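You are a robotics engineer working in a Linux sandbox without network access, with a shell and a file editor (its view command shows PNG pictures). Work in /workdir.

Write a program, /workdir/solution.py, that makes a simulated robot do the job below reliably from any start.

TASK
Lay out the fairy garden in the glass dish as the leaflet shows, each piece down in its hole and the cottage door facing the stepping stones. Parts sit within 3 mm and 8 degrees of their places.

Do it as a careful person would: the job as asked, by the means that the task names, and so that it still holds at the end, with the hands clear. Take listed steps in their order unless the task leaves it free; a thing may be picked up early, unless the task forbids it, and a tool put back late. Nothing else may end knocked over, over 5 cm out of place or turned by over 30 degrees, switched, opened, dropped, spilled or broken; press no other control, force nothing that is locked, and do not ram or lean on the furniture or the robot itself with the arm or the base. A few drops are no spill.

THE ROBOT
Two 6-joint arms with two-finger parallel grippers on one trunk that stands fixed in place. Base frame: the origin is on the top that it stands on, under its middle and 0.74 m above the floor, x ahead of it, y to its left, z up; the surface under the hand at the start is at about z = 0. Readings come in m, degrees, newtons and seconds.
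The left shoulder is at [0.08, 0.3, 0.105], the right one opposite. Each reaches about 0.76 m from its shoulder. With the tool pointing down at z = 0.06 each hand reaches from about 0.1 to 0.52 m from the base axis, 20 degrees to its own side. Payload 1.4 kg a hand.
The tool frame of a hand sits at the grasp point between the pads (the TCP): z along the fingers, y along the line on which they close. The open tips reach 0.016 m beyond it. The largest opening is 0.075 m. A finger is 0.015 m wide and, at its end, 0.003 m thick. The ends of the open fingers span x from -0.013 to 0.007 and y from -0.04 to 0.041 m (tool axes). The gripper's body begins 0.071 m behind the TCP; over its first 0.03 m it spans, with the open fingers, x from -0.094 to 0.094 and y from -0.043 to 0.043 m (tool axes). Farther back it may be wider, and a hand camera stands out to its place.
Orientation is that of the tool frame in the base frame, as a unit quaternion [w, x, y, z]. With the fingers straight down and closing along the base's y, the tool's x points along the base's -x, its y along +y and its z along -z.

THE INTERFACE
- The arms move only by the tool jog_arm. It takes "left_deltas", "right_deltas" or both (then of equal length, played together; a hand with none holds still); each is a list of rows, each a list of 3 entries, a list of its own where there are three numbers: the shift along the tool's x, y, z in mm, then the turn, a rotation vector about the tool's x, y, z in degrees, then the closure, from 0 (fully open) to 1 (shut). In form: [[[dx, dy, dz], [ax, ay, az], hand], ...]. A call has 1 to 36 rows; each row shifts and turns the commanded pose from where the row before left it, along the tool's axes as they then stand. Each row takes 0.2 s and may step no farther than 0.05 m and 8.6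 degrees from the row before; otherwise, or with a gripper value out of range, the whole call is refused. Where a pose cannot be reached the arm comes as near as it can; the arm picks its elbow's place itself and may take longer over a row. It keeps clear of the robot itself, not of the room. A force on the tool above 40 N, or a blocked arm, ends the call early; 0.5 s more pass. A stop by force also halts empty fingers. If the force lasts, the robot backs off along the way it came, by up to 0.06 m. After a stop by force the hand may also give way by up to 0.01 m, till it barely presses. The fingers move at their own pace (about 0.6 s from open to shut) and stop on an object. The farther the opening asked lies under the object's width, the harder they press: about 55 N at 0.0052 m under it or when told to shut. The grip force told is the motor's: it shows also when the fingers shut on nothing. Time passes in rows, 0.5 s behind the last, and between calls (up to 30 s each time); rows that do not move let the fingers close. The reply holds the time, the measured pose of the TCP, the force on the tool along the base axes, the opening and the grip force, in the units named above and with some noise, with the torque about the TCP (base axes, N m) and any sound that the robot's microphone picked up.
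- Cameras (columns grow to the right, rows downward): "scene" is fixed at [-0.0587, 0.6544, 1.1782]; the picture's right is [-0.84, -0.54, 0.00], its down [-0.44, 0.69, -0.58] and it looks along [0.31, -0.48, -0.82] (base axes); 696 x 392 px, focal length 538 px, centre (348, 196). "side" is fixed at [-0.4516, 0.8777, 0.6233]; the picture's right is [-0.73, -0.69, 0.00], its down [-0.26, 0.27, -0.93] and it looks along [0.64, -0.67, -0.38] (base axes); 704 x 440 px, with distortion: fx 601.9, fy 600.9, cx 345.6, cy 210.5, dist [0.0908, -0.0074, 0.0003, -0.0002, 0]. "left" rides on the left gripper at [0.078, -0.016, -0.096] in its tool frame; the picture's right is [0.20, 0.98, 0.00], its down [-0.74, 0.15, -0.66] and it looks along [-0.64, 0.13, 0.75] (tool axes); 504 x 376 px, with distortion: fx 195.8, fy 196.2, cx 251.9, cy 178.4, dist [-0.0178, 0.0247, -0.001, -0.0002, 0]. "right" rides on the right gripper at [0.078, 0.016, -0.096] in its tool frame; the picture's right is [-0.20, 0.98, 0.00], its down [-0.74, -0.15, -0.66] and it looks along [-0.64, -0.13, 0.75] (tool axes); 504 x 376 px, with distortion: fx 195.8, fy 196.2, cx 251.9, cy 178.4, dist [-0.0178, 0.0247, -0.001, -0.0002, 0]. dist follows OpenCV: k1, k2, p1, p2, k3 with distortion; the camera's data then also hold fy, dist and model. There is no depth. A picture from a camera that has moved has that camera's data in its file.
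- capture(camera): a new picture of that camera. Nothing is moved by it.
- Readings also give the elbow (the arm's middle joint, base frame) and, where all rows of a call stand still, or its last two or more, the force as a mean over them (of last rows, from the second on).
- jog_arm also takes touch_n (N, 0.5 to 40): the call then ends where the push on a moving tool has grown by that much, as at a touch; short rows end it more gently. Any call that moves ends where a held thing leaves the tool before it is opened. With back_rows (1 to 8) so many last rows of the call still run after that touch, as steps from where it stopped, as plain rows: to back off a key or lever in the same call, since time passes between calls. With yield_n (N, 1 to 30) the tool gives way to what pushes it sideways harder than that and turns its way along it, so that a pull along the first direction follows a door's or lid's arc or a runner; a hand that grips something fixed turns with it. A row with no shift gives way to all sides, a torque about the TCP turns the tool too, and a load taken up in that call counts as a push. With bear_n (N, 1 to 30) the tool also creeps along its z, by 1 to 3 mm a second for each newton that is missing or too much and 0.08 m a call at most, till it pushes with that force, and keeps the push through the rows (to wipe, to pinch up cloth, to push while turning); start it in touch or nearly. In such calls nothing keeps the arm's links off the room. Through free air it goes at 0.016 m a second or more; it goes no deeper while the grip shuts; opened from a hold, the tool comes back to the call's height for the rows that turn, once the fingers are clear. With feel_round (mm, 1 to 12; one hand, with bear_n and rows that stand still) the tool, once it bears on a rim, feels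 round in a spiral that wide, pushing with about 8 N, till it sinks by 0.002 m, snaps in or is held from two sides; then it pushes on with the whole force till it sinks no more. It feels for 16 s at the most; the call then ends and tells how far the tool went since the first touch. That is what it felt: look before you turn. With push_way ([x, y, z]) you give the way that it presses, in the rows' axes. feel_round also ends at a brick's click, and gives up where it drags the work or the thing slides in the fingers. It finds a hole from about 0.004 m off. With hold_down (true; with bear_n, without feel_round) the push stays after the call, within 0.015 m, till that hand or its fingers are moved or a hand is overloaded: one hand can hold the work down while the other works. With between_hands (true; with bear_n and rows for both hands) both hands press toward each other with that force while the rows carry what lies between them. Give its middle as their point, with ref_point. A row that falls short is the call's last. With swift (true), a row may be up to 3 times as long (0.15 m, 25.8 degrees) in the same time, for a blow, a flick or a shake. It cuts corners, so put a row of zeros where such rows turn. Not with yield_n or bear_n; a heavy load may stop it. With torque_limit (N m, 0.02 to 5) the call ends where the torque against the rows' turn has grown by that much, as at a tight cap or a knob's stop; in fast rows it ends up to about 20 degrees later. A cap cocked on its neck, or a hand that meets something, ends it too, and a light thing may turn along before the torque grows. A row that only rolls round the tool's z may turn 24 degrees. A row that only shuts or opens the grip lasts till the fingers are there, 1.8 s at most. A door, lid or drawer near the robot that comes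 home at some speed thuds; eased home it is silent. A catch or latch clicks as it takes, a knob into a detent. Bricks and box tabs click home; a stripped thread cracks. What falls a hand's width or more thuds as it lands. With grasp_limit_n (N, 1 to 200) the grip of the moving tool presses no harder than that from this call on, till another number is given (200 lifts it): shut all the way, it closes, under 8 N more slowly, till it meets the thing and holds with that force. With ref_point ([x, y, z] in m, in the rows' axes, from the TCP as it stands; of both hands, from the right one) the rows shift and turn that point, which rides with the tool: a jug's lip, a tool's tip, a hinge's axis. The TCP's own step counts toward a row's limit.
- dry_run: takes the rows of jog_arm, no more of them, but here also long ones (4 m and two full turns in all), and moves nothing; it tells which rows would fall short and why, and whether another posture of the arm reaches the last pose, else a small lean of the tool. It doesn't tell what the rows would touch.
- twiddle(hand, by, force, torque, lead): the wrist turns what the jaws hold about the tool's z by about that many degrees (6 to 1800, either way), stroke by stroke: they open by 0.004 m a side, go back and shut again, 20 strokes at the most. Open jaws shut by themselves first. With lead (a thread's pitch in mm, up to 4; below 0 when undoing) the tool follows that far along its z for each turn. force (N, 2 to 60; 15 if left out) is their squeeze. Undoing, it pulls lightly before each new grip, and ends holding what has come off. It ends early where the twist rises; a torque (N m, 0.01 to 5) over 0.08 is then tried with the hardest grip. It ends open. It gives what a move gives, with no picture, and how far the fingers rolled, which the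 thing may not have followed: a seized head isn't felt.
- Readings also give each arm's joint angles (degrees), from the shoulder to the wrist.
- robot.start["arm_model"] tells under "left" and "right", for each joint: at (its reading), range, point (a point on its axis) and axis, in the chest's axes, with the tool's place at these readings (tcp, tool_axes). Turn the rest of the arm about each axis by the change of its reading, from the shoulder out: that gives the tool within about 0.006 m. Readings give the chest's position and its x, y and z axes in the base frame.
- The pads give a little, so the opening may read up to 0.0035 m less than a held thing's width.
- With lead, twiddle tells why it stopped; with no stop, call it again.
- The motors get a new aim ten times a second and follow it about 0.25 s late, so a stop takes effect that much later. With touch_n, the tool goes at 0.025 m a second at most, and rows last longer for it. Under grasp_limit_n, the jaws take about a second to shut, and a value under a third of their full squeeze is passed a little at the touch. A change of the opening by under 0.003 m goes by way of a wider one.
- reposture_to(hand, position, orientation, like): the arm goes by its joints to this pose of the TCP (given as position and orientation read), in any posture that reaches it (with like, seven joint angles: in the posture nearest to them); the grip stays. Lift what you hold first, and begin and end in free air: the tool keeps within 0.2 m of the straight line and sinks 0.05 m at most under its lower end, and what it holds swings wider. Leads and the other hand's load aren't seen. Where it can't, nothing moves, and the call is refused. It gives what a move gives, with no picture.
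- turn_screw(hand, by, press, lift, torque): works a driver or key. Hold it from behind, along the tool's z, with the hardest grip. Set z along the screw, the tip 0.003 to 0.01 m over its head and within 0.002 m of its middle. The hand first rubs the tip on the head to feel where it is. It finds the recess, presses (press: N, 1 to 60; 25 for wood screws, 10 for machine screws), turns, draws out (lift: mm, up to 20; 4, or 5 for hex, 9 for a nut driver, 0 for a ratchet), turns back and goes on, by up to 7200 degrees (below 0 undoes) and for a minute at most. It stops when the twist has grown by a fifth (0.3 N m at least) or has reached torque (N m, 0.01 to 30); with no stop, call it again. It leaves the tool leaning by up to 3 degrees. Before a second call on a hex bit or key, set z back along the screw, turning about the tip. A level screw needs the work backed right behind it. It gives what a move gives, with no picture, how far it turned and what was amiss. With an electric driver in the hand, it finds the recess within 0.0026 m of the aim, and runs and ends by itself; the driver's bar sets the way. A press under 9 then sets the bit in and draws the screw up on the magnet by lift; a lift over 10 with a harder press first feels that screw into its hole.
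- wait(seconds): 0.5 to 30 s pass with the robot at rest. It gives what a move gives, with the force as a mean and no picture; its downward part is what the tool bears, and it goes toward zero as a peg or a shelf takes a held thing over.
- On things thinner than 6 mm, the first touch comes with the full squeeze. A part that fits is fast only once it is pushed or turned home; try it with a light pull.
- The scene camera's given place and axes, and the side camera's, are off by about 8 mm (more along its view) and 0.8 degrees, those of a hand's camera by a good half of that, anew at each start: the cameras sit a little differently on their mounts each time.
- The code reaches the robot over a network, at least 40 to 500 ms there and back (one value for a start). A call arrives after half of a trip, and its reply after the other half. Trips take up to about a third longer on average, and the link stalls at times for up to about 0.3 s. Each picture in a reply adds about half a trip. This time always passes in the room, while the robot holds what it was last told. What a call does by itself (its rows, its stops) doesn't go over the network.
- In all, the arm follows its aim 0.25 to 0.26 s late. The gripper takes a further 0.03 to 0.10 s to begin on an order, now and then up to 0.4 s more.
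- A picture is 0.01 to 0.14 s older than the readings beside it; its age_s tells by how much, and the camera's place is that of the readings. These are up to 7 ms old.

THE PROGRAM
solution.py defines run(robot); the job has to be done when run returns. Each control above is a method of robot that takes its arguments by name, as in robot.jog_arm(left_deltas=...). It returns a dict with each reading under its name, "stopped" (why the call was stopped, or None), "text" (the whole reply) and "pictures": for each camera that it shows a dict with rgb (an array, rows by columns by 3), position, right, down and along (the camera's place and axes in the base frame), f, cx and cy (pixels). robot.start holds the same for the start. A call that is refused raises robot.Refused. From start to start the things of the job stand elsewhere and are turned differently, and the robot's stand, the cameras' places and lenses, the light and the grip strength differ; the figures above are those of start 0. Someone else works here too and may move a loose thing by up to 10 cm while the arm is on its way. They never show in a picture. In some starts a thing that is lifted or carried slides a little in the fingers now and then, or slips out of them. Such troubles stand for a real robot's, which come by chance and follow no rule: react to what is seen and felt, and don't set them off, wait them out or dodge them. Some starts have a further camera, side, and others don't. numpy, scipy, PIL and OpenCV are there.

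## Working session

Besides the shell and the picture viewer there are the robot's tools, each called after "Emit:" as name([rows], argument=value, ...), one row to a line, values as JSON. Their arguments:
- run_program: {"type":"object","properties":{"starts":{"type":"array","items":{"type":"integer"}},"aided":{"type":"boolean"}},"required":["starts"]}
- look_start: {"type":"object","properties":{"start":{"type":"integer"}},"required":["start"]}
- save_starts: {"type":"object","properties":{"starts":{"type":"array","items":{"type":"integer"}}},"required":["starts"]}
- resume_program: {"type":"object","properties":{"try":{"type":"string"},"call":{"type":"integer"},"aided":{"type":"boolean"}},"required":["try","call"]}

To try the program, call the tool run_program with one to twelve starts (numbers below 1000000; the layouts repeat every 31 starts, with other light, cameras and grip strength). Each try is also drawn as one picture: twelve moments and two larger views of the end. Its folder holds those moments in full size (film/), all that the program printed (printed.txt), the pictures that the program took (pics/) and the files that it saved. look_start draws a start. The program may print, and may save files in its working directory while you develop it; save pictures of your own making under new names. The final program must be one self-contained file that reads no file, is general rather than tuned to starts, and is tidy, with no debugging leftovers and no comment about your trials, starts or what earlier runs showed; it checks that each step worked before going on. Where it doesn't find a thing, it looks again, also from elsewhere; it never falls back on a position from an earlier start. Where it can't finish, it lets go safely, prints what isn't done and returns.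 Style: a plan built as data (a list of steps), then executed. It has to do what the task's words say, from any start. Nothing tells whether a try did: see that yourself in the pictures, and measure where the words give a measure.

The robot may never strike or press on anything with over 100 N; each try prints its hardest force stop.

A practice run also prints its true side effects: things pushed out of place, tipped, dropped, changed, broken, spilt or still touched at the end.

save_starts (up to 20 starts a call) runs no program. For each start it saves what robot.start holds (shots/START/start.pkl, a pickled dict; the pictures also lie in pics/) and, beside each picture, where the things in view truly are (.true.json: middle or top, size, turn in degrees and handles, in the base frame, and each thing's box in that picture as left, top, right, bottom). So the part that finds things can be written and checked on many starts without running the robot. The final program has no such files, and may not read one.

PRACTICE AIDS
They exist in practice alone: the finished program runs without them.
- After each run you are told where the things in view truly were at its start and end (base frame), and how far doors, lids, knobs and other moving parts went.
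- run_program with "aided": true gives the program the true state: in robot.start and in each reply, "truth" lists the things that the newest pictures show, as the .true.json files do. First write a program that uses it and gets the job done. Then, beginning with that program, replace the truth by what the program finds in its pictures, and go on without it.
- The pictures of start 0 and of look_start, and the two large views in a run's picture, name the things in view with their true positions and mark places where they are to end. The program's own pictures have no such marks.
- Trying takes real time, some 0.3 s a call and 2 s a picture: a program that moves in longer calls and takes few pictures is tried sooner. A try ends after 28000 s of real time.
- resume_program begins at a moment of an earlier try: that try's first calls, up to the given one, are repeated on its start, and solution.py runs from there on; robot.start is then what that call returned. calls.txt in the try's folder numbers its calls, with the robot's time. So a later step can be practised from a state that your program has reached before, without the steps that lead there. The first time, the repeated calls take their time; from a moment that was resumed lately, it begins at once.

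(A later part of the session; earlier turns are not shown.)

```bash
cd /workdir && cat src/p7*.py src/p8*.py src/p9*.py
```

```text
# -------------------------------------------------------------------------------- routes

PAD = np.array([-1, 0, 10]) * MM  # the point of the tool that pinches
TIPS = np.array([(6, 0, 17), (-7.5, 0, 17)]) * MM
REGRASP_COST = 7.0
Grasp = namedtuple("Grasp", "cost pose hold")
Route = namedtuple("Route", "cost hand pose width goal")
NO_ROUTE = Route(np.inf, None, None, None, None)
# Where a piece is to go: its pose within `base` (None is the table), and how deep it sinks in there.
Goal = namedtuple("Goal", "name base local depth")


def goal_pose(goal):
    return goal.base.pose @ goal.local if goal.base else goal.local


def alike(kind, pose):
    """All poses in which a piece looks the same as in this one."""
    if kind.yaws:
        return pose @ turn(Z, np.array(kind.yaws) * DEG)
    return pose @ turn(Z, np.arctan2(pose[Z, Y], pose[Z, X]) + np.arange(0, 360, 12) * DEG)


def open_for(width):
    return min(width + 17 * MM, WIDE_OPEN)


def between_pads(local, hold):
    """A piece's pose in the hand once the pads have squared and centred it, if it was meant to be held as in `hold`."""
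    across = local[:3, :3] @ unit(hold[:3, Y] * (1, 1, 0))
    pinched = apply(local @ hold, PAD[None])[0]
    squared = nudged(np.eye(4), np.r_[np.cross(across, (0, 1, 0)), 0, 0, 0])
    return shift(pinched * (1, 0, 1)) @ squared @ shift(-pinched) @ local


def pose_costs(hand, poses, terrain, opening, rise, slant=0):
    """How awkward each tool pose is, where the hand must also rise that far; infinite if it can't be."""
    flat = poses.reshape(-1, 4, 4)
    costs = np.full(len(flat), np.inf)
    keep = np.flatnonzero((flat[:, Z, Z] < -0.4) & (abs(flat[:, Z, Y]) < 0.3 + abs(slant)))
    joints, above = (hand.tool.joints_for(raised(flat[keep], height)) for height in (0, rise))
    slack = np.minimum(joint_room(joints), joint_room(above)) / DEG
    elbow = np.minimum(joints[:, 2], above[:, 2]) / DEG
    usable = slack > 2
    keep, joints, slack, elbow = keep[usable], joints[usable], slack[usable], elbow[usable]
    room = np.minimum(hand.room(joints, terrain, opening, laden=False), hand.leeway(above[usable], opening)).clip(0, 5)
    tilt = np.arccos(-flat[keep, Z, Z].clip(-1, 1)) / DEG
    costs[keep] = (np.array([np.inf, 15, 5, 2, 0.6, 0])[room] + (tilt / 20) ** 2 + 0.1 * joints[:, 5] ** 2
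                   + np.interp(slack, (2, 4, 10), (5, 0.9, 0)) + np.interp(elbow, (26, 40, 68), (2, 0.5, 0)))
    for pose in hand.shunned if len(keep) else ():
        level = raised(pose, flat[keep, Z, 3] - pose[Z, 3])
        costs[keep] += sum(cost * near(level, flat[keep], 20 * MM, angle * DEG) for angle, cost in ((30, 6), (8, 14)))
    return costs.reshape(poses.shape[:-2])


def grasps(hand, kind, pose, grip, terrain):
    """The best way for a hand to take a piece that has this pose, for each way of holding it by that grip."""
    stands = alike(kind, pose)
    if pose[Z, Z] < np.cos(12 * DEG) and not kind.yaws:
        stands = stands[np.argsort(abs(stands[:, Z, Y]))[:6]]
    under = terrain.heights(apply(pose, kind.shape.centre[None]) + ring(9 * MM, 0, count=8))[:, 0]
    floor = max(apply(pose, kind.shape.corners)[:, Z].min(), under.min())
    pitches = np.arange(grip.pitches[0], grip.pitches[1] + 1, 5) * DEG
    slant = shift(PAD) @ turn(X, grip.slant * DEG) @ shift(-PAD)
    for flip in (0, 180) if len(kind.yaws) == 1 else (0,):
        holds = shift(grip.height * MM * UP) @ turn(Z, (grip.angle + flip) * DEG) @ turn(Y, np.pi + pitches) @ shift(-PAD)
        poses = stands[:, None] @ holds @ slant
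        poses = raised(poses, np.maximum(floor + 1.2 * MM - apply(poses, TIPS)[..., Z].min(-1), 0))
        costs = grip.cost + pose_costs(hand, poses, terrain, open_for(grip.width * MM), 30 * MM, grip.slant * DEG)
        for k, best in enumerate(costs.argmin(0)):
            if np.isfinite(costs[best, k]):
                yield Grasp(costs[best, k], poses[best, k], inverse(stands[best]) @ poses[best, k] @ inverse(slant))


def releases(hand, kind, holds, width, goal, terrain):
    """For each hold, the tool poses that leave the piece at its goal, and their costs."""
    place = goal_pose(goal)
    poses = alike(kind, place)[:, None] @ holds
    rim = place[Z, 3] + goal.depth
    short = np.maximum(rim + 2 * MM - apply(poses, TIPS)[..., Z].min(-1), 0)
    costs = pose_costs(hand, raised(poses, short), terrain, width + 10 * MM, goal.depth + 12 * MM)
    excess = (short - max(goal.depth - 2 * MM, 4 * MM)) / MM
    return poses, 1.5 * costs + 0.2 * short / MM + np.interp(excess, (-1, 0, 1.3), (0, 1, 40), right=np.inf)


def direct_routes(hands, kind, pose, goals, terrain):
    """The cheapest way to take a piece from this pose to each goal in one grasp."""
    best = [NO_ROUTE] * len(goals)
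    for grip, hand in itertools.product(kind.grips, hands):
        found = list(grasps(hand, kind, pose, grip, terrain)) if any(route.cost > grip.cost for route in best) else []
        for k, goal in enumerate(goals if found else ()):
            costs, poses, holds = map(np.array, zip(*found))
            costs = costs + releases(hand, kind, holds, grip.width * MM, goal, terrain)[1].min(0)
            if costs.min() < best[k].cost:
                best[k] = Route(costs.min(), hand, poses[costs.argmin()], grip.width * MM, goal)
    return best


def free_places(piece, terrain, rest):
    """Free places on the table where a piece can rest that way between two grasps."""
    rest = shift(-piece.centre_at(rest) * (1, 1, 0) - apply(rest, piece.shape.corners)[:, Z].min() * UP) @ rest
    spots = grid(np.arange(0.12, 0.45, 0.02), np.arange(-0.45, terrain.table_end, 0.02), [0])
    around = np.vstack([ring(piece.shape.radius * part, 3 * MM, count=10) for part in (0.4, 1)])
    spots = spots[terrain.room(spots[:, None] + around, np.zeros(len(around), int)) >= 4]
    chosen = []
    for wanted in ((0.22, 0, 0), (0.32, 0, 0), (0.14, 0, 0), (0.25, 0.1, 0), (0.25, -0.1, 0), (0.2, 0.16, 0),
                   (0.2, -0.16, 0), (0.32, 0.3, 0), (0.32, -0.3, 0), (0.22, 0.5, 0), (0.4, 0.5, 0), piece.centre):
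        if len(spots):
            chosen.append(spots[length(spots - wanted).argmin()])
            spots = spots[length(spots - chosen[-1]) > 0.04]
    sweep = 360 if rest[Z, Z] < 0.9 else 360 / len(piece.kind.yaws) if piece.kind.yaws else 1
    return [Goal(None, None, shift(spot) @ turn(Z, yaw * DEG) @ rest, 0.0) for spot in chosen for yaw in np.arange(0, sweep, 45)]


def plan_route(hands, piece, goal, terrain, stopovers):
    """The first leg of the best way to a goal: straight there, or to a stopover for a new grasp.

    A fallen piece that can't be stood up from where it lies is first laid where it can.
    """
    def by_way_of(places, onward, best):
        for first in sorted(direct_routes(hands, piece.kind, piece.pose, places, terrain), key=lambda route: route.cost):
            if first.cost + REGRASP_COST < best.cost:
                cost = first.cost + REGRASP_COST + onward(goal_pose(first.goal))
                best = first._replace(cost=cost) if cost < best.cost else best
        return best

    def to_goal(pose):
        direct, = direct_routes(hands, piece.kind, pose, [goal], terrain)
        return min(direct.cost, 40 + 100 * length(origin(pose) - (0.25, 0, 0)))

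    def to_stand(pose):
        stands = [Goal(None, None, shift(piece.centre_at(pose) * (1, 1, 0)) @ turn(Z, yaw * DEG), 0.0)
                  for yaw in (range(0, 360, 45) if piece.kind.yaws else [0])]
        direct, *others = direct_routes(hands, piece.kind, pose, [goal, *stands], terrain)
        return min(direct.cost, *(REGRASP_COST + other.cost for other in others))

    route, = direct_routes(hands, piece.kind, piece.pose, [goal], terrain)
    if route.cost > REGRASP_COST + 1:
        route = by_way_of(stopovers(piece), to_goal, route)
    if route.hand is None and piece.tilt > 12 * DEG:
        route = by_way_of(free_places(piece, terrain, piece.pose), to_stand, route)
    return route
# --------------------------------------------------------------------------------- skills

# Stances (swing, radius, height, tilt, roll) high above everything, from which a hand sees its side.
SURVEY = ((0, 0.2, 0.165, 2, 0), (-5, 0.25, 0.17, 5, 70), (35, 0.22, 0.165, 3, 100), (60, 0.2, 0.165, 2, 15),
          (75, 0.32, 0.21, 17, -15), (40, 0.3, 0.2, 12, 70), (30, 0.33, 0.21, 17, 10), (0, 0.33, 0.2, 15, -10),
          (-35, 0.33, 0.21, 17, 10), (-65, 0.2, 0.165, 2, 15), (-70, 0.3, 0.2, 12, -10), (-40, 0.3, 0.2, 12, -70),
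          (0, 0.24, 0.17, 5, -100))
PARKED = (25, 0.22, 0.24, 20, 0)
# Points of the dish that the last check looks at, and from which side.
INSPECTION = ((-60, -20, 215), (-50, 10, 150), (0, -10, 270), (60, -20, 325), (50, 10, 30))
# Where a piece is offered to its hole, one try after the other, in units of the hole's play.
OFFERS = np.vstack([np.zeros((3, 3)), ring(1.1, 0, count=3), -ring(1.1, 0, count=3), ring(2.1, 0, count=9)])


def persist(action, *arguments, tries=3):
    """Run an action until it ends without a setback; returns whether it did."""
    for _ in range(tries):
        try:
            action(*arguments)
            return True
        except Setback as setback:
            print(f"Setback: {setback}.")
    return False


class Gardener:
    """Carries out the steps of a plan with both hands."""

    def __init__(self, robot, plan):
        self.robot, self.plan = robot, plan
        self.world = World([step.piece for step in plan])
        self.hands = [Hand(robot, self.world, side) for side in SHOULDER]
        self.cameras = {name: Frame(self.world.belief, None, camera_pose(data), spread(0.5, 0.5, 7, 7))
                        for name, data in robot.start["pictures"].items() if name not in SHOULDER}
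        self.surveys = 0
        self.route = None  # that of the piece taken last
        self.retry = False  # whether a failed delivery may be tried again with the same grasp

    def terrain(self, *without):
        return Terrain(self.world, without)

    def park(self, busy=None):
        for hand in self.hands:
            parked = hand.stance(*PARKED)
            if hand is not busy and abs(hand.aim - parked).max() > DEG:
                hand.travel(parked, self.terrain())

    # --- looking

    def overview(self):
        return [Picture(self.robot.capture(camera=name)["pictures"][name], camera) for name, camera in self.cameras.items()]

    def survey(self):
        """Look over the whole table, from other stances each time."""
        for hand in self.hands:
            hand.drive(hand.aloft(hand.joints, 0.17), hand.stance(*PARKED))
        pictures = self.overview()
        variation = np.array([8, 0, 0, 0, 20]) * np.sin(2 * self.surveys)
        self.surveys += 1
        for hand in self.hands:
            for stance in SURVEY:
                hand.drive(*[hand.stance(*(stance + variation))] * 2)
                pictures.append(hand.look())
                hand.see_fingers(pictures[-1])
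            hand.drive(hand.stance(*PARKED))
        self.world.take_stock(pictures, FOUND)
        self.world.map_clutter(pictures)

    def views(self, point, bearings, distance, hands):
        """Pictures of a point from about these sides, by whichever hand gets there best; none where no hand does."""
        for bearing in bearings:
            terrain = self.terrain()
            (cost, joints), hand = min(((hand.vantage(point, bearing, distance, terrain), hand) for hand in hands),
                                       key=lambda option: option[0][0])
            if np.isfinite(cost):
                self.park(hand)
                if persist(hand.travel, joints, terrain, tries=1):
                    yield hand.look()

    def search(self, thing):
        """Look for a thing round its last place, and then everywhere."""
        print(f"Looking for the {thing.name}.")
        if thing.ever_seen:
            bearings = (np.array([180, 90, 270, 0]) + 35 * len(thing.false_leads[1:])) * DEG
            pictures = list(self.views(thing.centre, bearings, 0.24, self.hands))
            self.park()
            self.world.take_stock(pictures + self.overview(), SURE)
        if not thing.known and self.surveys < 8:
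            self.survey()
        thing.vain_searches = 0 if thing.known else thing.vain_searches + 1
        log("  searched", thing.name, thing.known, versus(thing))  # DEV

    # --- taking

    @staticmethod
    def above(hand, pose, heights=(0.065, 0.05, 0.04, 0.03)):
        """Joints straight above a pose, at the first of the heights that is within easy reach."""
        options = hand.tool.joints_for(raised(pose, np.array(heights)))
        return options[np.argmax(np.minimum(joint_room(options), 3 * DEG) + 0.1 * np.minimum(options[:, 2], 36 * DEG)
                                 + 5 * np.minimum(hand.clearance(options, hand.width), 12 * MM))]

    def sight(self, hand, piece):
        """Look at the piece that the hand is about to take, and at its neighbours.

        If a search has already confirmed it after a miss, the fingers will tell whether it is there.
        """
        picture, before = hand.look(), piece.pose
        score = self.world.observe(picture, piece)
        log("  sight", piece.name, score, change(before, piece.pose) / spread(1, 1, 1, 1), versus(piece))  # DEV
        if (score or 0) < FOUND and not piece.misses_at(piece.pose):
            piece.call_in_question()
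            raise Setback(f"the {piece.name} is not where it was")
        self.world.review(picture, piece.centre, [piece])
        if not near(before, piece.pose, 9 * MM, 12 * DEG):
            raise Setback(f"the {piece.name} stands otherwise than it seemed")

    def fetch(self, piece, route):
        hand, hold = route.hand, inverse(piece.pose) @ route.pose
        self.park(hand)
        hand.travel(self.above(hand, route.pose), self.terrain(), open_for(route.width))
        self.sight(hand, piece)
        hand.hover(raised(piece.pose @ hold, 20 * MM), PAD, 3 * MM)
        self.sight(hand, piece)
        level = (piece.pose @ hold)[Z, 3]
        for _ in range(3):
            hand.hover(raised(piece.pose @ hold, 7 * MM), PAD, 1.2 * MM)
            hand.sink(level, 8 * MM)
            log("   down", _, change(hand.pose, piece.pose @ hold) / spread(1, 1, 1, 1), versus(piece))  # DEV
            if hand.pose[Z, 3] > level - 1.1 * MM:
                break
        if hand.pose[Z, 3] > level + 4 * MM:
            raise hand.balk(hand.pose, f"does not get down to the {piece.name}")
        hand.relax()
        hand.jaws(0)
        if not max(route.width - 6 * MM, 1.5 * MM) < hand.width < route.width + 4 * MM:
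            log("   width", hand.width / MM)  # DEV
            hand.jaws(open_for(route.width))
            piece.call_in_question()
            raise hand.balk(hand.pose, f"did not close on the {piece.name}")
        piece.put(between_pads(inverse(hand.pose) @ piece.pose, hold), piece.freedom * 0, hand.tool)
        piece.loosen(np.array([1 * DEG, 2 * DEG, 0.7 * DEG * bool(piece.kind.yaws), 1 * MM, 0.6 * MM, 0.8 * MM]))
< truncated lines 284-286 >
...oute, self.retry = route._replace(pose=hand.pose), True
        log("   held", hand.width / MM, change(inverse(hold), piece.local) / spread(1, 1, 1, 1), versus(piece))  # DEV
        hand.rise(34 * MM)

    # --- placing

    def watch(self, hand, piece, goal):
        """Look at a held piece and at what it is to go into. A flat piece shows only its edge, which tells little."""
        picture = hand.look()
        before = piece.local  # DEV
        piece.loosen(0.1 * piece.freedom)
        held = self.world.observe(picture, piece, still=hand.grip < 6 * MM)
        base = self.world.observe(picture, goal.base) if goal.base else None
        if goal.base in self.world.pieces:
            self.world.observe(picture, self.world.dish, still=True, weight=0.3)
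        self.world.review(picture, piece.centre, [piece, goal.base])
        log("  watch", np.array([held, base], float) * 100, change(before, piece.local) / spread(1, 1, 1, 1), versus(piece, goal.base))  # DEV
        if base is not None and base < MISSING:
            goal.base.known = False
            raise Setback(f"the {goal.base.name} is not where it was")

    def bring(self, hand, piece, goal):
        """Carry a held piece over its goal; returns the goal, turned the way that suits the hand."""
        for _ in range(3):
            terrain = self.terrain()
            poses, costs = releases(hand, piece.kind, inverse(piece.local)[None], hand.width, goal, terrain)
            if not np.isfinite(costs.min()):
                raise Setback(f"the {piece.name} can't be set down the way it is held")
            planned = poses[costs.argmin(), 0]
            goal = goal._replace(local=goal.local @ inverse(goal_pose(goal)) @ planned @ piece.local)
            hand.travel(self.above(hand, raised(planned, goal.depth), (0.03, 0.022, 0.016, 0.012)), terrain)
            self.watch(hand, piece, goal)
            if near(planned, goal_pose(goal) @ inverse(piece.local), 8 * MM, 5 * DEG):
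                return goal
        raise Setback(f"the {piece.name} keeps shifting in the fingers")

    def insert(self, hand, piece, goal):
        """Offer a held piece to its hole until it sinks in, and push it home; returns the goal as it was met."""
        def target(height):
            return shift(offer - drift + (goal.depth + height) * UP) @ goal_pose(goal) @ inverse(piece.local)

        play = 1.1 * MM if piece.name == "chimney" else 2 * MM
        drift = np.zeros(3)  # how the hand veers on its way down
        goal = self.bring(hand, piece, goal)
        for count, offer in enumerate(OFFERS * play):
            if count < 3 or count % 2:
                planned = target(6 * MM)
                hand.hover(planned, origin(piece.local), 3 * MM)
                self.watch(hand, piece, goal)
                if not near(planned, target(6 * MM), 8 * MM, 5 * DEG):
                    goal = self.bring(hand, piece, goal)
            hand.hover(target(4 * MM), origin(piece.local), 0.45 * play)
            rim = target(0)[Z, 3]
            reach = min(goal.depth, apply(target(-goal.depth), TIPS)[:, Z].min() - goal_pose(goal)[Z, 3])
            for _ in range(2):
                hand.sink(rim - goal.depth - 12 * MM, 8 * MM)
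                sunk = rim - hand.pose[Z, 3]
                log("   landed", count, "%.1f of %.1f" % (sunk / MM, reach / MM), change(piece.pose, goal_pose(goal)) / spread(1, 1, 1, 1), hand.force, versus(piece, goal.base))  # DEV
                if goal.depth == 0 and sunk > 10 * MM:
                    hand.rise(40 * MM)
                    raise hand.balk(hand.pose, f"feels no table under the {piece.name}")
                if goal.depth == 0 or sunk > max(0.6 * reach, 2 * MM):
                    return goal
                if sunk < 2.5 * MM:
                    break
            drift += 0.35 * (origin(piece.pose) - origin(goal_pose(goal)) - offer).clip(-3 * MM, 3 * MM) * (1, 1, 0)
            self.world.feel(piece, goal.base, -np.clip(sunk, -4 * MM, 3 * MM))
            hand.rise(14 * MM + max(sunk, 0))
        self.retry = False
        raise hand.balk(hand.pose, f"does not get the {piece.name} into its hole")

    def let_go(self, hand):
        hand.relax()
        terrain = self.terrain()
        openings = [min(hand.width + extra * MM, WIDE_OPEN) for extra in (24, 16, 10, 6)]
        rooms = [min(hand.room(hand.joints[None], terrain, opening, laden=False)[0], 3) for opening in openings]
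        hand.load.put(hand.pose @ hand.load.local, spread(2, 3, 2, 2))
        hand.load = None
        hand.jaws(openings[np.argmax(rooms)])

    def verify(self, hand, piece):
        """Look at a piece that the hand has set down; at one in its seat, from two sides."""
        side = np.cross(origin(hand.camera.pose) - piece.centre, UP)
        side *= np.sign(side @ -self.world.dish.pose[:3, Y])
        bearings = [np.arctan2(side[Y], side[X])] if piece.seat else []
        scores = []
        for picture in itertools.chain([hand.look()], self.views(piece.centre, bearings, 0.17, [hand])):
            self.world.observe(picture, self.world.dish)
            scores.append(self.world.observe(picture, piece))
            log("  verify", scores[-1], piece.home, change(piece.seat.local, piece.local) / spread(1, 1, 1, 1) if piece.seat else "", versus(piece, piece.parent))  # DEV
        piece.known = min((score for score in scores if score is not None), default=0) >= FOUND

    def deliver(self, hand, goal):
        piece = hand.load
        try:
            goal = self.insert(hand, piece, goal)
            self.let_go(hand)
        finally:
            # Whether let go or slipped out, a piece that left the hand over its goal is first sought there.
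            if not hand.load and length((piece.centre - piece.centre_at(goal_pose(goal)))[:2]) < 0.015:
                known = piece.known
                doubt = spread(1, 1.2, 0.8, 0.8) if goal.name else IN_SLOT if goal.base else spread(0.05, 3, 1.5, 0.1)
                piece.put(goal.local, doubt, goal.base, goal if goal.name else None)
                piece.known = known
        hand.rise(45 * MM)
        self.verify(hand, piece)

    def stopovers(self, piece):
        """Places where a piece can stand and wait for a new grasp."""
        if piece.name != "fence":
            return free_places(piece, self.terrain(piece), np.eye(4))
        holder = self.world.holder
        return [Goal(None, holder, slot, 9 * MM) for slot in HOLDER_SLOTS
                if holder.known and not self.world.taken(piece, holder.pose @ slot)]

    def put_aside(self, hand):
        """Stand a held piece on a free place, or else leave it where it was taken."""
        piece, terrain = hand.load, self.terrain()
        goals = self.stopovers(piece)
        costs = [releases(hand, piece.kind, inverse(piece.local)[None], hand.width, goal, terrain)[1].min()
                 + 10 * length(origin(goal_pose(goal)) - piece.centre) for goal in goals]
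        if np.isfinite(costs).any():
            persist(self.deliver, hand, goals[np.argmin(costs)], tries=1)
        if hand.load:
            hand.travel(self.above(hand, self.route.pose), terrain)
            hand.hover(raised(self.route.pose, 12 * MM), PAD, 2 * MM)
            hand.sink(self.route.pose[Z, 3], 6 * MM)
            self.let_go(hand)
            piece.known = False
            hand.rise(45 * MM)

    # --- steps

    def goal_of(self, step):
        if step.seat in HOLES:
            x, y, depth = HOLES[step.seat][:3]
            return Goal(step.seat, self.world.dish, shift(np.array([x, y, SOIL - depth]) * MM), depth * MM)
        name, height, depth = MOUNTS[step.seat]
        base = next(piece for piece in self.world.pieces if piece.name == name)
        return Goal(step.seat, base, shift(height * MM * UP), depth * MM)

    def piece_for(self, step):
        """The piece that a step is about; of twins, the one on the same side as the step's hole."""
        pieces = [piece for piece in self.world.pieces if piece.name == step.piece]
        seated = {piece.seat.name: piece for piece in pieces if piece.seat}
        if step.seat in seated:
            return seated[step.seat]
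        loose = sorted((piece for piece in pieces if not piece.seat), key=lambda piece: piece.centre[Y])
        steps = sorted((other for other in self.plan if other.piece == step.piece and other.seat not in seated),
                       key=lambda other: goal_pose(self.goal_of(other))[Y, 3])
        return loose[steps.index(step)]

    def done(self, step):
        return self.piece_for(step).home

    def ready(self, goal):
        """Whether what a goal builds on is in its place, for all that is known."""
        return goal.base is self.world.dish or goal.base.home or not goal.base.known

    def way_aside(self, piece, point, terrain):
        """The best route that takes a piece to a free place well away from a point."""
        places = [place for place in self.stopovers(piece) if length(origin(goal_pose(place)) - point) > 0.125]
        routes = direct_routes(self.hands, piece.kind, piece.pose, places, terrain)
        return min(routes, key=lambda route: route.cost, default=NO_ROUTE)

    def next_move(self, piece, goal):
        """What to move next, and how: the piece itself, or one of the fewest others that keep the hands from it."""
        def route_without(others):
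            terrain = self.terrain(piece, *others)
            if self.ready(goal):
                return plan_route(self.hands, piece, goal, terrain, self.stopovers)
            return self.way_aside(piece, piece.centre, terrain)

        def distance(other):
            return min(length(other.centre - point) for point in (piece.centre, origin(goal_pose(goal))))

        in_the_way = self.world.riders(piece)
        if not in_the_way:
            route = route_without([])
            if route.hand:
                return piece, route
            crowd = [other for other in self.world.others(piece) if other in self.world.pieces and distance(other) < 0.12]
            crowd.sort(key=lambda other: (other.home, distance(other)))
            in_the_way = crowd if crowd and route_without(crowd).hand else []
            for spared in in_the_way[::-1]:
                rest = [other for other in in_the_way if other is not spared]
                in_the_way = rest if rest and route_without(rest).hand else in_the_way
        for other in in_the_way:
            top = [other, *self.world.riders(other)][-1]
            route = self.way_aside(top, piece.centre, self.terrain(top))
            if route.hand:
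                return top, route
        piece.call_in_question()
        raise Setback(f"no hand can take the {piece.name} where it lies")

    def advance(self, piece, goal):
        """Take a piece one leg of the way to its goal."""
        for thing in (self.world.dish, *self.world.pieces):
            needed = thing in (piece, goal.base, self.world.dish)
            if not thing.known and (thing.vain_searches < 6 if needed else self.surveys < 3):
                self.search(thing)
            if needed and not thing.known:
                raise Setback(f"the {thing.name} is nowhere to be seen")
        if self.route and self.route.hand.load:
            if self.retry:
                self.retry = False
                self.deliver(self.route.hand, self.route.goal)
            else:
                self.put_aside(self.route.hand)
        elif not piece.home:
            piece, route = self.next_move(piece, goal)
            log("ROUTE", piece.name, route.hand.side, "cost %.1f tilt %.0f width %.0f" % (route.cost, np.arccos(-route.pose[2, 2] * .99999) / DEG, route.width / MM), route.goal.name, route.hand.tool.joints_for(route.pose) / DEG)  # DEV
            self.fetch(piece, route)
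            self.deliver(route.hand, route.goal)

    def place(self, step):
        """Carry out a step. While what it builds on is not ready, its piece is only taken off the dish."""
        piece, goal = self.piece_for(step), self.goal_of(step)
        for _ in range(12):
            if piece.home or not self.ready(goal) and self.world.support(piece.centre[None], piece)[0] < SOIL * MM:
                return
            if not persist(self.advance, piece, goal, tries=1) and not piece.known and piece.vain_searches > 2:
                return

    def inspect(self):
        """Look at the whole garden from several sides, and again at each piece that leaves a doubt."""
        def look_at(point, *bearings):
            facing = np.arctan2(dish.pose[Y, X], dish.pose[X, X])
            for picture in self.views(point, facing + np.array(bearings) * DEG, 0.19, self.hands):
                self.world.observe(picture, dish)
                for seated in scores:
                    score = self.world.observe(picture, seated) if length(seated.centre - point) < 0.1 else None
                    scores[seated] += [] if score is None else [score]

        dish = self.world.dish
        scores = {piece: [] for piece in self.world.pieces if piece.seat}
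        for x, y, bearing in INSPECTION if scores else ():
            look_at(apply(dish.pose, np.array([[x, y, SOIL + 15]]) * MM)[0], bearing)
        for piece in scores:
            if not piece.home or max(scores[piece], default=0) < FOUND:
                look_at(piece.centre, 240, 0, 120)
            if scores[piece]:
                piece.known = max(scores[piece]) >= FOUND
            log("  inspect", piece.name, piece.home, len(scores[piece]), change(piece.seat.local, piece.local) / spread(1, 1, 1, 1), versus(piece, piece.parent))  # DEV

    def withdraw(self):
        """Set down whatever is still held and take the hands clear."""
        for hand in self.hands:
            if hand.load:
                self.put_aside(hand)
        self.park()
# ----------------------------------------------------------------------------------- plan

Step = namedtuple("Step", "piece seat")
PLAN = [
    Step("pond", "pond"),
    Step("stone", "door stone"),
    Step("stone", "gate stone"),
    Step("cottage", "cottage"),
    Step("roof", "cottage top"),
    Step("chimney", "roof peg"),
    Step("yellow toadstool", "right toadstool"),
    Step("red toadstool", "left toadstool"),
    Step("red toadstool", "front toadstool"),
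    Step("fern", "left fern"),
    Step("fern", "right fern"),
    Step("moss", "moss"),
    Step("fence", "left fence"),
    Step("fence", "right fence"),
]


def run(robot):
    gardener = Gardener(robot, PLAN)
    persist(gardener.survey)
    work(gardener)  # DEV
def work(gardener):  # DEV
    for _ in range(3):
        for step in PLAN:
            gardener.place(step)
        persist(gardener.inspect)
        if all(map(gardener.done, PLAN)):
            break
    persist(gardener.withdraw)
    for step in PLAN:
        if not gardener.done(step):
            print(f"Not done: the {step.piece} is not in its place ({step.seat}).")
```

```bash
cd /workdir && cat dev/pb.py dev/pb8.py dev/at.py dev/feas.py dev/cov.py
```

```text
from core import *
import re,collections
D=[]
for s in (5,13): D+=[(s,)+x for x in pickle.load(open(f'/workdir/runs/023_start{s}/probe.pkl','rb'))]
B=[];F=[];N=[];C=collections.Counter()
for s,side,Q,c,r in D:
    m=re.search(r'\(row (\d+): ([^;]*); short by ([\d.]+)',r)
    if not m: C['ok']+=1;F+=[(s,side,q,c) for q in Q[10:]];continue
    k=int(m[1]);C[m[2][-10:],k,m[3] if k==13 else '']+=1;F+=[(s,side,q,c) for q in Q[10:k]];N.append((s,side,Q[k],c))
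    if k>11 and 'body' in m[2]: B.append((s,side,Q[k]+(Q[k-1]-Q[k])*float(m[3])/.04,c,m[2],Q[k-1],float(m[3])))
if __name__=='__main__': print(sorted(C.items(),key=str))
from pb2 import *
Bb=[b for b in B if tcp(b)[1]>.14];Ff=[f for f in F if tcp(f)[1]>.14 and tcp(f)[0]<.18 and tcp(f)[2]<.1]
def prep(items):
    P=clouds(items,'w');U=np.array([[(origin(link_poses(i[2])[k])+SHOULDER[i[1]])*(1,1 if i[1]=='left' else -1,1) for k in (1,2)] for i in items])
    e=unit((U[:,:1]-(.06,.3,0))*(1,1,0));f=np.cross(UP,e);Q=P-(.06,.3,0);L=np.stack([(Q*e).sum(-1),(Q*f).sum(-1),Q[...,2]],-1)
    g=unit(U[:,1:]-U[:,:1]);h=np.cross(f,g);R=P-U[:,:1];M=np.stack([(R*h).sum(-1),(R*f).sum(-1),(R*g).sum(-1)],-1)
    return np.array([Q,L,M],np.float32)*1000
SB,SF=prep(Bb),prep(Ff);n=SB.shape[2];pts=gripper_cloud('left',40)[0]
part=np.r_[np.zeros(n-102,int),np.ones(60,int),np.full(30,2),np.full(12,3)];part[(part==0)&(pts[:,2]<-.012)]=4
def sd(d): return length(np.maximum(d,0))+np.minimum(d.max(-1),0)
def feats(S):
    Q,L,M=S
    D=[sd(abs(Q)-(36,100,10)),sd(np.stack([length(Q[...,:2])-36,Q[...,2]-60],-1)),sd(abs(L-(10,0,100))-(40,35,35)),sd(abs(M-(0,0,130))-(25,30,150))]
    return np.array([d[:,part==k].min(1) for d in D for k in range(5)]).T
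FB,FF=feats(SB),feats(SF);N=[a+'-'+b for a in('plate','base','l1','l2') for b in('tip','body','wrist','cam','fing')]
if __name__=='__main__':
  print(len(FB),len(FF))
  for k,nm in enumerate(N):
    lo=np.percentile(FF[:,k],[0,.3,2]);print(nm,lo.round(),'blocked near floor',(FB[:,k]<lo[1]+3).sum())
# state of a run at a call, in the classes of the present code
from core import *
import core,types,io,contextlib,os
from rec import *
def at(run,stop):
    f=f'/workdir/tmp/at_{run}_{stop}.pkl'
    if not os.path.exists(f):
        m=sys.modules['used']=types.ModuleType('used');exec(compile(open(f'/workdir/runs/{run}/used.py').read(),'used','exec'),m.__dict__)
        R=Replay(run,stop);m._R[0]=R;got=[];init=m.Gardener.__init__
        m.Gardener.__init__=lambda s,*a:(got.append(s),init(s,*a))[1]
        try:
            with contextlib.redirect_stdout(io.StringIO()): m._run(R)
        except End: pass
        G=got[0];G.robot=None
        for h in G.hands: h.robot=None
        pickle.dump(G,open(f,'wb'))
    sys.modules['used']=core;G=pickle.load(open(f,'rb'));W0=World([s.piece for s in PLAN])
    for t,t0 in zip(G.world.things,W0.things): t.kind=KINDS[t.name];t.__dict__={**t0.__dict__,**t.__dict__}
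    G.world.__dict__={**W0.__dict__,**G.world.__dict__}
    return G
def named(G,n): return [p for p in G.world.things if n in p.name]
def show(r): return f"{r.hand.side} cost {r.cost:.1f} w{r.width/MM:.0f} {r.goal.name or (origin(goal_pose(r.goal))*1000).round()} {(r.hand.tool.joints_for(r.pose)/DEG).round()} slant {np.arcsin(r.pose[2,1])/DEG:.0f}" if r.hand else 'none'
if __name__=='__main__':
    G=at(sys.argv[1],int(sys.argv[2]))
    for t in G.world.things: print(t.name,t.known,t.home,(t.centre*1000).round(),round(t.tilt/DEG))
from sv import *
from truth import truth
class R: pass
SE=[('pond','pond'),('stone','door stone'),('stone','gate stone'),('cottage','cottage'),('roof',0),('chimney',1),('yellow toadstool','right toadstool'),('red toadstool','left toadstool'),('red toadstool','front toadstool'),('fern','left fern'),('fern','right fern'),('moss','moss'),('fence','left fence'),('fence','right fence')]
def setup(s):
    r=R();r.start=pickle.load(open(f'/workdir/shots/{s}/start.pkl','rb'));W=World(NAMES);H=[Hand(r,W,h) for h in SHOULDER];tr=truth(s);t0=time.time()
    F=[t for t in tr if t['name']=='picket fence']
    for th in W.things:
        c=[u for u in tr if u['name']==TN.get(th.name,th.name)]
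        if c: u=c[0];tr.remove(u);T=shift(u['centre'])@turn(Z,u['yaw']*DEG)@turn(Y,u['tilt']*DEG)@shift(-th.shape.centre);th.put(raised(T,u['foot_top_z'][0]-apply(T,th.shape.corners)[:,2].min()),np.zeros(6))
    if len(F)==2:
        a,b=sorted([np.array(f['centre']) for f in F],key=lambda c:-c[1]);d=unit(b-a);W.holder.put(shift((a-.05*d)*(1,1,0))@turn(Z,np.arctan2(d[1],d[0])),np.zeros(6))
    g=[t for t in tr if t['name']=='glass tube'];o=[];done={}
    if g: c=g[0]['centre'];W.leaflets[0].put(shift([c[0]+.103,c[1]+.497,0]),np.zeros(6));W.clutter|=(abs(TABLE[...,0]-c[0])<.035)&(TABLE[...,1]<c[1]+.025)
    return r,W,H
def plan_all(r,W,H,s):
    t0=time.time();G=Gardener(r,PLAN);G.world=W;G.hands=H;o=[]
    for st in PLAN:
        p,goal=G.piece_for(st),G.goal_of(st);txt=p.name[:3]+':'
        if not p.known: o.append(txt+'?');p.put(goal.local,np.zeros(6),goal.base,goal);continue
        for k in range(6):
            try: q,ro=G.next_move(p,goal)
            except Setback: txt+='FAIL';break
            txt+=(q.name[:3] if q is not p else '')+f"{ro.hand.side[0]}{np.arccos(-ro.pose[2,2]*.99999)/DEG:.0f}"+(f"w{ro.width/MM:.0f}" if abs(ro.width/MM-q.kind.grips[0].width)>.1 else '')+f"({ro.cost:.0f})";q.put(goal_pose(ro.goal),np.zeros(6))
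            if ro.goal is goal: break
        p.put(goal.local,np.zeros(6),goal.base,goal)
        if k or 'FAIL' in txt or ro.cost>5: o.append(txt)
    print(s,round(time.time()-t0),'s',' '.join(o),flush=True)
if __name__=='__main__':
  for s in sys.argv[1:]:
    if '_' in s:
        W,P,tr=load(s);W.take_stock(P,FOUND);W.map_clutter(P);r=R();r.start=next(tape(s))[2];H=[Hand(r,W,h) for h in SHOULDER]
        for h,t in zip(H,[f for f in W.belief.frames if isinstance(f,Tool)]): h.tool=t
        plan_all(r,W,H,s)
    else: plan_all(*setup(int(s)),s)
from feas import *
r,W,H=setup(0)
def cover(h,st):
    q=h.stance(*st);p=Picture(r.start['pictures'][h.side],h.camera,q,fingers_shape(75))
    pts=TABLE[::2,::2].reshape(-1,3)+.01*UP;s=p.sees(pts)*p.scale(pts)
    # the arms' bases and the own upper arm hide
    L=link_poses(q);occ=[(SHOULDER[k]*(1,1,0),SHOULDER[k]+.02*UP,.04) for k in SHOULDER]+[(origin(L[1])+SHOULDER[h.side],origin(L[2])+SHOULDER[h.side],.03),(np.zeros(3),UP*.07,.045)]
    for t in np.linspace(.1,1,25):
        for o in occ: s=s*(capsule_gap(p.eye+(pts-p.eye)*t,*o)>0)
    return s.reshape(TABLE[::2,::2].shape[:2]),q
def show(S,name):
    C=np.sort([cover(h,st)[0] for h in H for st in S],0)[-2]
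    im=cv2.applyColorMap((np.clip(C/1000,0,1)*255).astype(np.uint8),cv2.COLORMAP_JET);im=cv2.resize(im,None,fx=4,fy=4,interpolation=0)
    v=[]
    for s in range(31):
        for t in truth(s):
            if 'centre' in t and t['name'] in list(TN.values())[:8]+['red toadstool','yellow toadstool']:
                c=cell_of(np.array(t['centre']));cv2.circle(im,tuple(int(x) for x in c[::-1]*2),2,(0,0,0),-1);v.append(C[tuple(c//2)])
    print(name,np.sort(v)[:24].round())
    return im[::-1,::-1].copy()
if __name__=='__main__':
    S2=eval(sys.argv[1])
    for st in S2:
        q=H[0].stance(*st);P=apply(link_poses(q)[-1],gripper_cloud('left',75)[0])+SHOULDER['left'];print(st,(q/DEG).round(),H[0].clearance(q[None],.075)*1000,P.min(0),P.max(0))
    mont([show(SURVEY,'old'),show(S2,'new')],'/workdir/tmp/a.png',1)
```

```bash
cd /workdir && cat dev/pr3.py dev/pb2.py dev/build.py dev/devtail.py dev/core.py; cd dev; python pb.py; python pb8.py
```

```text
from pr import *
for s,side,q,c,w in B:
    if 'body' in w and q[2]>120*DEG and abs(q[0])<60*DEG or 'body' in w and q[0]*(1 if side=='left' else -1)>0:
        L=link_poses(q);pts,_=gripper_cloud(side,round(75*(1-c)));P=apply(L[6],pts);k=length(P[:,:2]).argmin()
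        if np.random.rand()<.45: print(side[0],c,(q/DEG).round().astype(int),[(int(length(origin(L[j])[:2])*1000),int(L[j][2,3]*1000+105)) for j in (3,4,6)],int(length(P[k,:2])*1000),int(P[k,2]*1000+105),(pts[k]*1000).astype(int))
from pb import *
from scipy.optimize import least_squares
def seg(p,a,b):
    ax=b-a;t=np.clip(((p-a)*ax).sum(-1)/(ax*ax).sum(-1),0,1);return length(p-a-t[...,None]*ax)
def clouds(items,mode):
    return np.array([(apply(link_poses(i[2])[-1],gripper_cloud(i[1],round(i[3][1]*1000) if mode=='w' else round(75*(1-i[3][0])) if mode=='c' else mode)[0])+SHOULDER[i[1]])*(1,1 if i[1]=='left' else -1,1) for i in items])
def tcp(i): return (origin(link_poses(i[2])[-1])+SHOULDER[i[1]])*(1,1 if i[1]=='left' else -1,1)
if __name__=='__main__':
  Bb=[b for b in B if tcp(b)[1]>.14];Ff=[f for f in F[::6] if tcp(f)[1]>.14 and tcp(f)[0]<.18 and tcp(f)[2]<.1];print(len(Bb),len(Ff))
  v=lambda *a:np.array(a)
  def clear(P,x):
    d=abs(P-(x[6],.3,0))-x[:3]
    return np.array([length(np.maximum(d,0))+np.minimum(d.max(-1),0)-x[3],seg(P,v(.06,.3,0),v(x[7],.3,x[4]))-x[5]])
  for mode in ('w','c',75,40):
    PB,PF=clouds(Bb,mode),clouds(Ff,mode)
    x0=np.array([.036,.1,.03,.02,.09,.06,.06,.06])
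    def res(x): return np.r_[clear(PB,x).min((0,2))+.0015,np.minimum(clear(PF,x).min((0,2)),0),(x-x0)*.05]
    r=least_squares(res,x0,loss='soft_l1',f_scale=.002,max_nfev=15);x=r.x
    c=clear(PB,x).min((0,2));print(mode,(x*1000).round(),r.cost,np.percentile(c,[0,5,25,50,75,95,100])*1000,(clear(PF,x).min((0,2))<-.003).mean())
import glob,sys
s='\n\n'.join(open(f).read() for f in sorted(glob.glob('/workdir/src/p*.py')))
dev=s+'\n\n'+open('/workdir/dev/devtail.py').read()
open('/workdir/tmp/built.py','w').write(dev)
if 'only' not in sys.argv: open('/workdir/solution.py','w').write(''.join(l for l in s.splitlines(True) if '# DEV' not in l) if 'final' in sys.argv else dev)
import sys,time,traceback,pickle,os,json;sys.path.insert(0,'/workdir/dev')
np.set_printoptions(precision=1,suppress=True,linewidth=200,floatmode='fixed')
cv2.setNumThreads(1)
_R=[None]
_TN={'pond':'toy pond','stone':'stepping stone','cottage':'toy cottage','roof':'cottage roof','chimney':'chimney pot','fern':'button fern','moss':'moss plug','fence':'picket fence','dish':'planting dish','holder':'ornament holder'}
def log(*a): print(getattr(_R[0],'n',''),*[f'{x:.2f}' if isinstance(x,float) else x for x in a])
def versus(th,base=None):
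    tr=getattr(_R[0],'__dict__',{}).get('truth') or []
    def true(t):
        c=[u for u in tr if u['name']==_TN.get(t.name,t.name)]
        return min(c,key=lambda u:length(t.centre-u['centre'])) if c else None
    u=true(th);b=true(base) if isinstance(base,Thing) else None
    if not u: return ''
    e=th.centre-u['centre']-((base.centre-b['centre'])*(1,1,0) if b else 0)
    return f"| err {e/MM} tilt {th.tilt/DEG:.0f}/{u['tilt']} foot {u['foot_top_z'][0]}"
class _P(pickle.Pickler):
    def persistent_id(s,o):
        if o is _R[0]: return ('robot',)
        if isinstance(o,type) and globals().get(o.__name__) is o: return ('cls',o.__name__)
        for n,k in KINDS.items():
            if o is k: return ('kind',n)
            if o is k.shape: return ('shape',n)
        if isinstance(o,Shape): return ('shape','dish' if o.radius>.1 else 'fern' if o.radius>.035 else 'moss')
class _U(pickle.Unpickler):
    def persistent_load(s,p): return _R[0] if p[0]=='robot' else globals()[p[1]] if p[0]=='cls' else KINDS[p[1]] if p[0]=='kind' else KINDS[p[1]].shape
_adv=Gardener.advance
def _advance(self,*a):
    if os.path.exists('tape.pkl') and hasattr(_R[0],'_f') and '_f' in _R[0].__dict__:
        os.makedirs('snap',exist_ok=True)
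        with open(f'snap/{_R[0].n}.pkl','wb') as f: _P(f).dump(self)
    return _adv(self,*a)
Gardener.advance=_advance
_run=run
def run(robot):
    from rec import Rec
    so=sys.stdout;sys.stdout=open('out.txt','w',buffering=1);_R[0]=Rec(robot);t=time.time()
    import shutil,resource;shutil.copy('/workdir/tmp/built.py','used.py')
    try:
        if robot.start.get('time',1)>0:
            r,n=open('/workdir/tmp/resume.txt').read().split();_R[0].n=int(n)
            work(_U(open(f'/workdir/runs/{r}/snap/{n}.pkl','rb')).load())
        else: _run(_R[0])
        if robot.start.get('truth') or 'truth' in _R[0].__dict__: _R[0].capture(camera='scene')
    except Exception: traceback.print_exc(file=sys.stdout);print('CRASH',file=so)
    print('real',round(time.time()-t),'cpu',round(time.process_time()),'MB',resource.getrusage(0).ru_maxrss//1000);sys.stdout=so
import sys,pickle,time;sys.path.insert(0,'/workdir/dev')
log=lambda *a:None
import glob
for f in [g.split('/')[-1][:-3] for g in sorted(glob.glob('/workdir/src/p*.py'))]: exec(compile(open(f'/workdir/src/{f}.py').read(),f'/workdir/src/{f}.py','exec'))
from mont import mont
np.set_printoptions(precision=2,suppress=True,linewidth=170)
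def camT(p):
    u,_,v=np.linalg.svd(np.array([p['right'],p['down'],p['along']]).T);T=shift(p['position']);T[:3,:3]=u@v;return T
def mount(h):
    R=np.array([[0.2022,-0.73864,-0.64306],[0.97934,0.15254,0.13272],[0,-0.65661,0.75423]]);T=shift([.0781,-.016,-.0967]);u,_,v=np.linalg.svd(R);T[:3,:3]=u@v
    return T if h=='left' else np.diag([1,-1,1,1.])@T@np.diag([-1,1,1,1.])
def overlay(pic,items,h=45,k=4,centre=None,text=''):
    c=pic.project(apply(items[0][1],items[0][0].centre[None]) if centre is None else centre[None])[0].round()
    im=cv2.resize(cv2.getRectSubPix(pic.rgb,(2*h+1,2*h+1),tuple(c))[...,::-1],None,fx=k,fy=k,interpolation=cv2.INTER_CUBIC)
    for it in items:
        for u in pic.outline(it[0],it[1],it[2] if len(it)>2 else [])[0].pixel:
            v=((u-c+h+.5)*k).astype(int)
            if (v>=0).all() and (v<len(im)).all(): im[v[1],v[0]]=(255,255,0);im[v[1]-1,v[0]]=(255,0,255)
    if pic.joints is not None: im=im[::-1,::-1].copy()
    cv2.putText(im,text,(3,12),0,.42,(0,255,255),1);return im
[('ok', 652), (("bot's body", 10, ''), 14), (("bot's body", 11, ''), 20), (("bot's body", 12, ''), 79), (("bot's body", 13, '0.004'), 30), (("bot's body", 13, '0.005'), 35), (("bot's body", 13, '0.006'), 28), (("bot's body", 13, '0.007'), 9), (("bot's body", 13, '0.008'), 17), (("bot's body", 13, '0.009'), 27), (("bot's body", 13, '0.01'), 28), (("bot's body", 13, '0.011'), 29), (("bot's body", 13, '0.012'), 26), (("bot's body", 13, '0.013'), 24), (("bot's body", 13, '0.014'), 31), (("bot's body", 13, '0.015'), 28), (("bot's body", 13, '0.016'), 24), (("bot's body", 13, '0.017'), 18), (("bot's body", 13, '0.018'), 22), (("bot's body", 13, '0.019'), 21), (("bot's body", 13, '0.02'), 27), (("bot's body", 13, '0.021'), 28), (("bot's body", 13, '0.022'), 24), (("bot's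 body", 13, '0.023'), 24), (("bot's body", 13, '0.024'), 18), (("bot's body", 13, '0.025'), 26), (("bot's body", 13, '0.026'), 24), (("bot's body", 13, '0.027'), 25), (("bot's body", 13, '0.028'), 18), (("bot's body", 13, '0.029'), 17), (("bot's body", 13, '0.03'), 36), (("bot's body", 13, '0.031'), 26), (("bot's body", 13, '0.032'), 27), (("bot's body", 13, '0.033'), 23), (("bot's body", 13, '0.034'), 18), (("bot's body", 13, '0.035'), 20), (("bot's body", 13, '0.036'), 21), (("bot's body", 13, '0.037'), 18), (("bot's body", 13, '0.038'), 14), (("bot's body", 13, '0.039'), 19), (("bot's body", 13, '0.04'), 20), (("bot's body", 13, '0.041'), 9), (("bot's body", 13, '0.042'), 11), (("bot's body", 13, '0.043'), 2), (("bot's body", 13, '0.044'), 2), (("bot's body", 8, ''), 2), (("bot's body", 9, ''), 19)]
765 1717
plate-tip [-1.  4. 16.] blocked near floor 5
plate-body [29. 41. 57.] blocked near floor 12
plate-wrist [ 99. 109. 126.] blocked near floor 9
plate-cam [42. 54. 68.] blocked near floor 5
plate-fing [19. 23. 29.] blocked near floor 26
base-tip [24. 34. 44.] blocked near floor 18
base-body [22. 30. 42.] blocked near floor 16
base-wrist [ 60.  78. 100.] blocked near floor 8
base-cam [25. 32. 49.] blocked near floor 8
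base-fing [22. 32. 41.] blocked near floor 26
l1-tip [ 2. 17. 24.] blocked near floor 55
l1-body [-9. -1.  5.] blocked near floor 55
l1-wrist [11. 18. 37.] blocked near floor 12
l1-cam [-9. -4.  3.] blocked near floor 26
l1-fing [-2.  3. 10.] blocked near floor 47
l2-tip [12. 20. 29.] blocked near floor 49
l2-body [-4.  4. 12.] blocked near floor 27
l2-wrist [21. 33. 50.] blocked near floor 12
l2-cam [-12.  -4.   4.] blocked near floor 22
l2-fing [ 6.  9. 15.] blocked near floor 58
```

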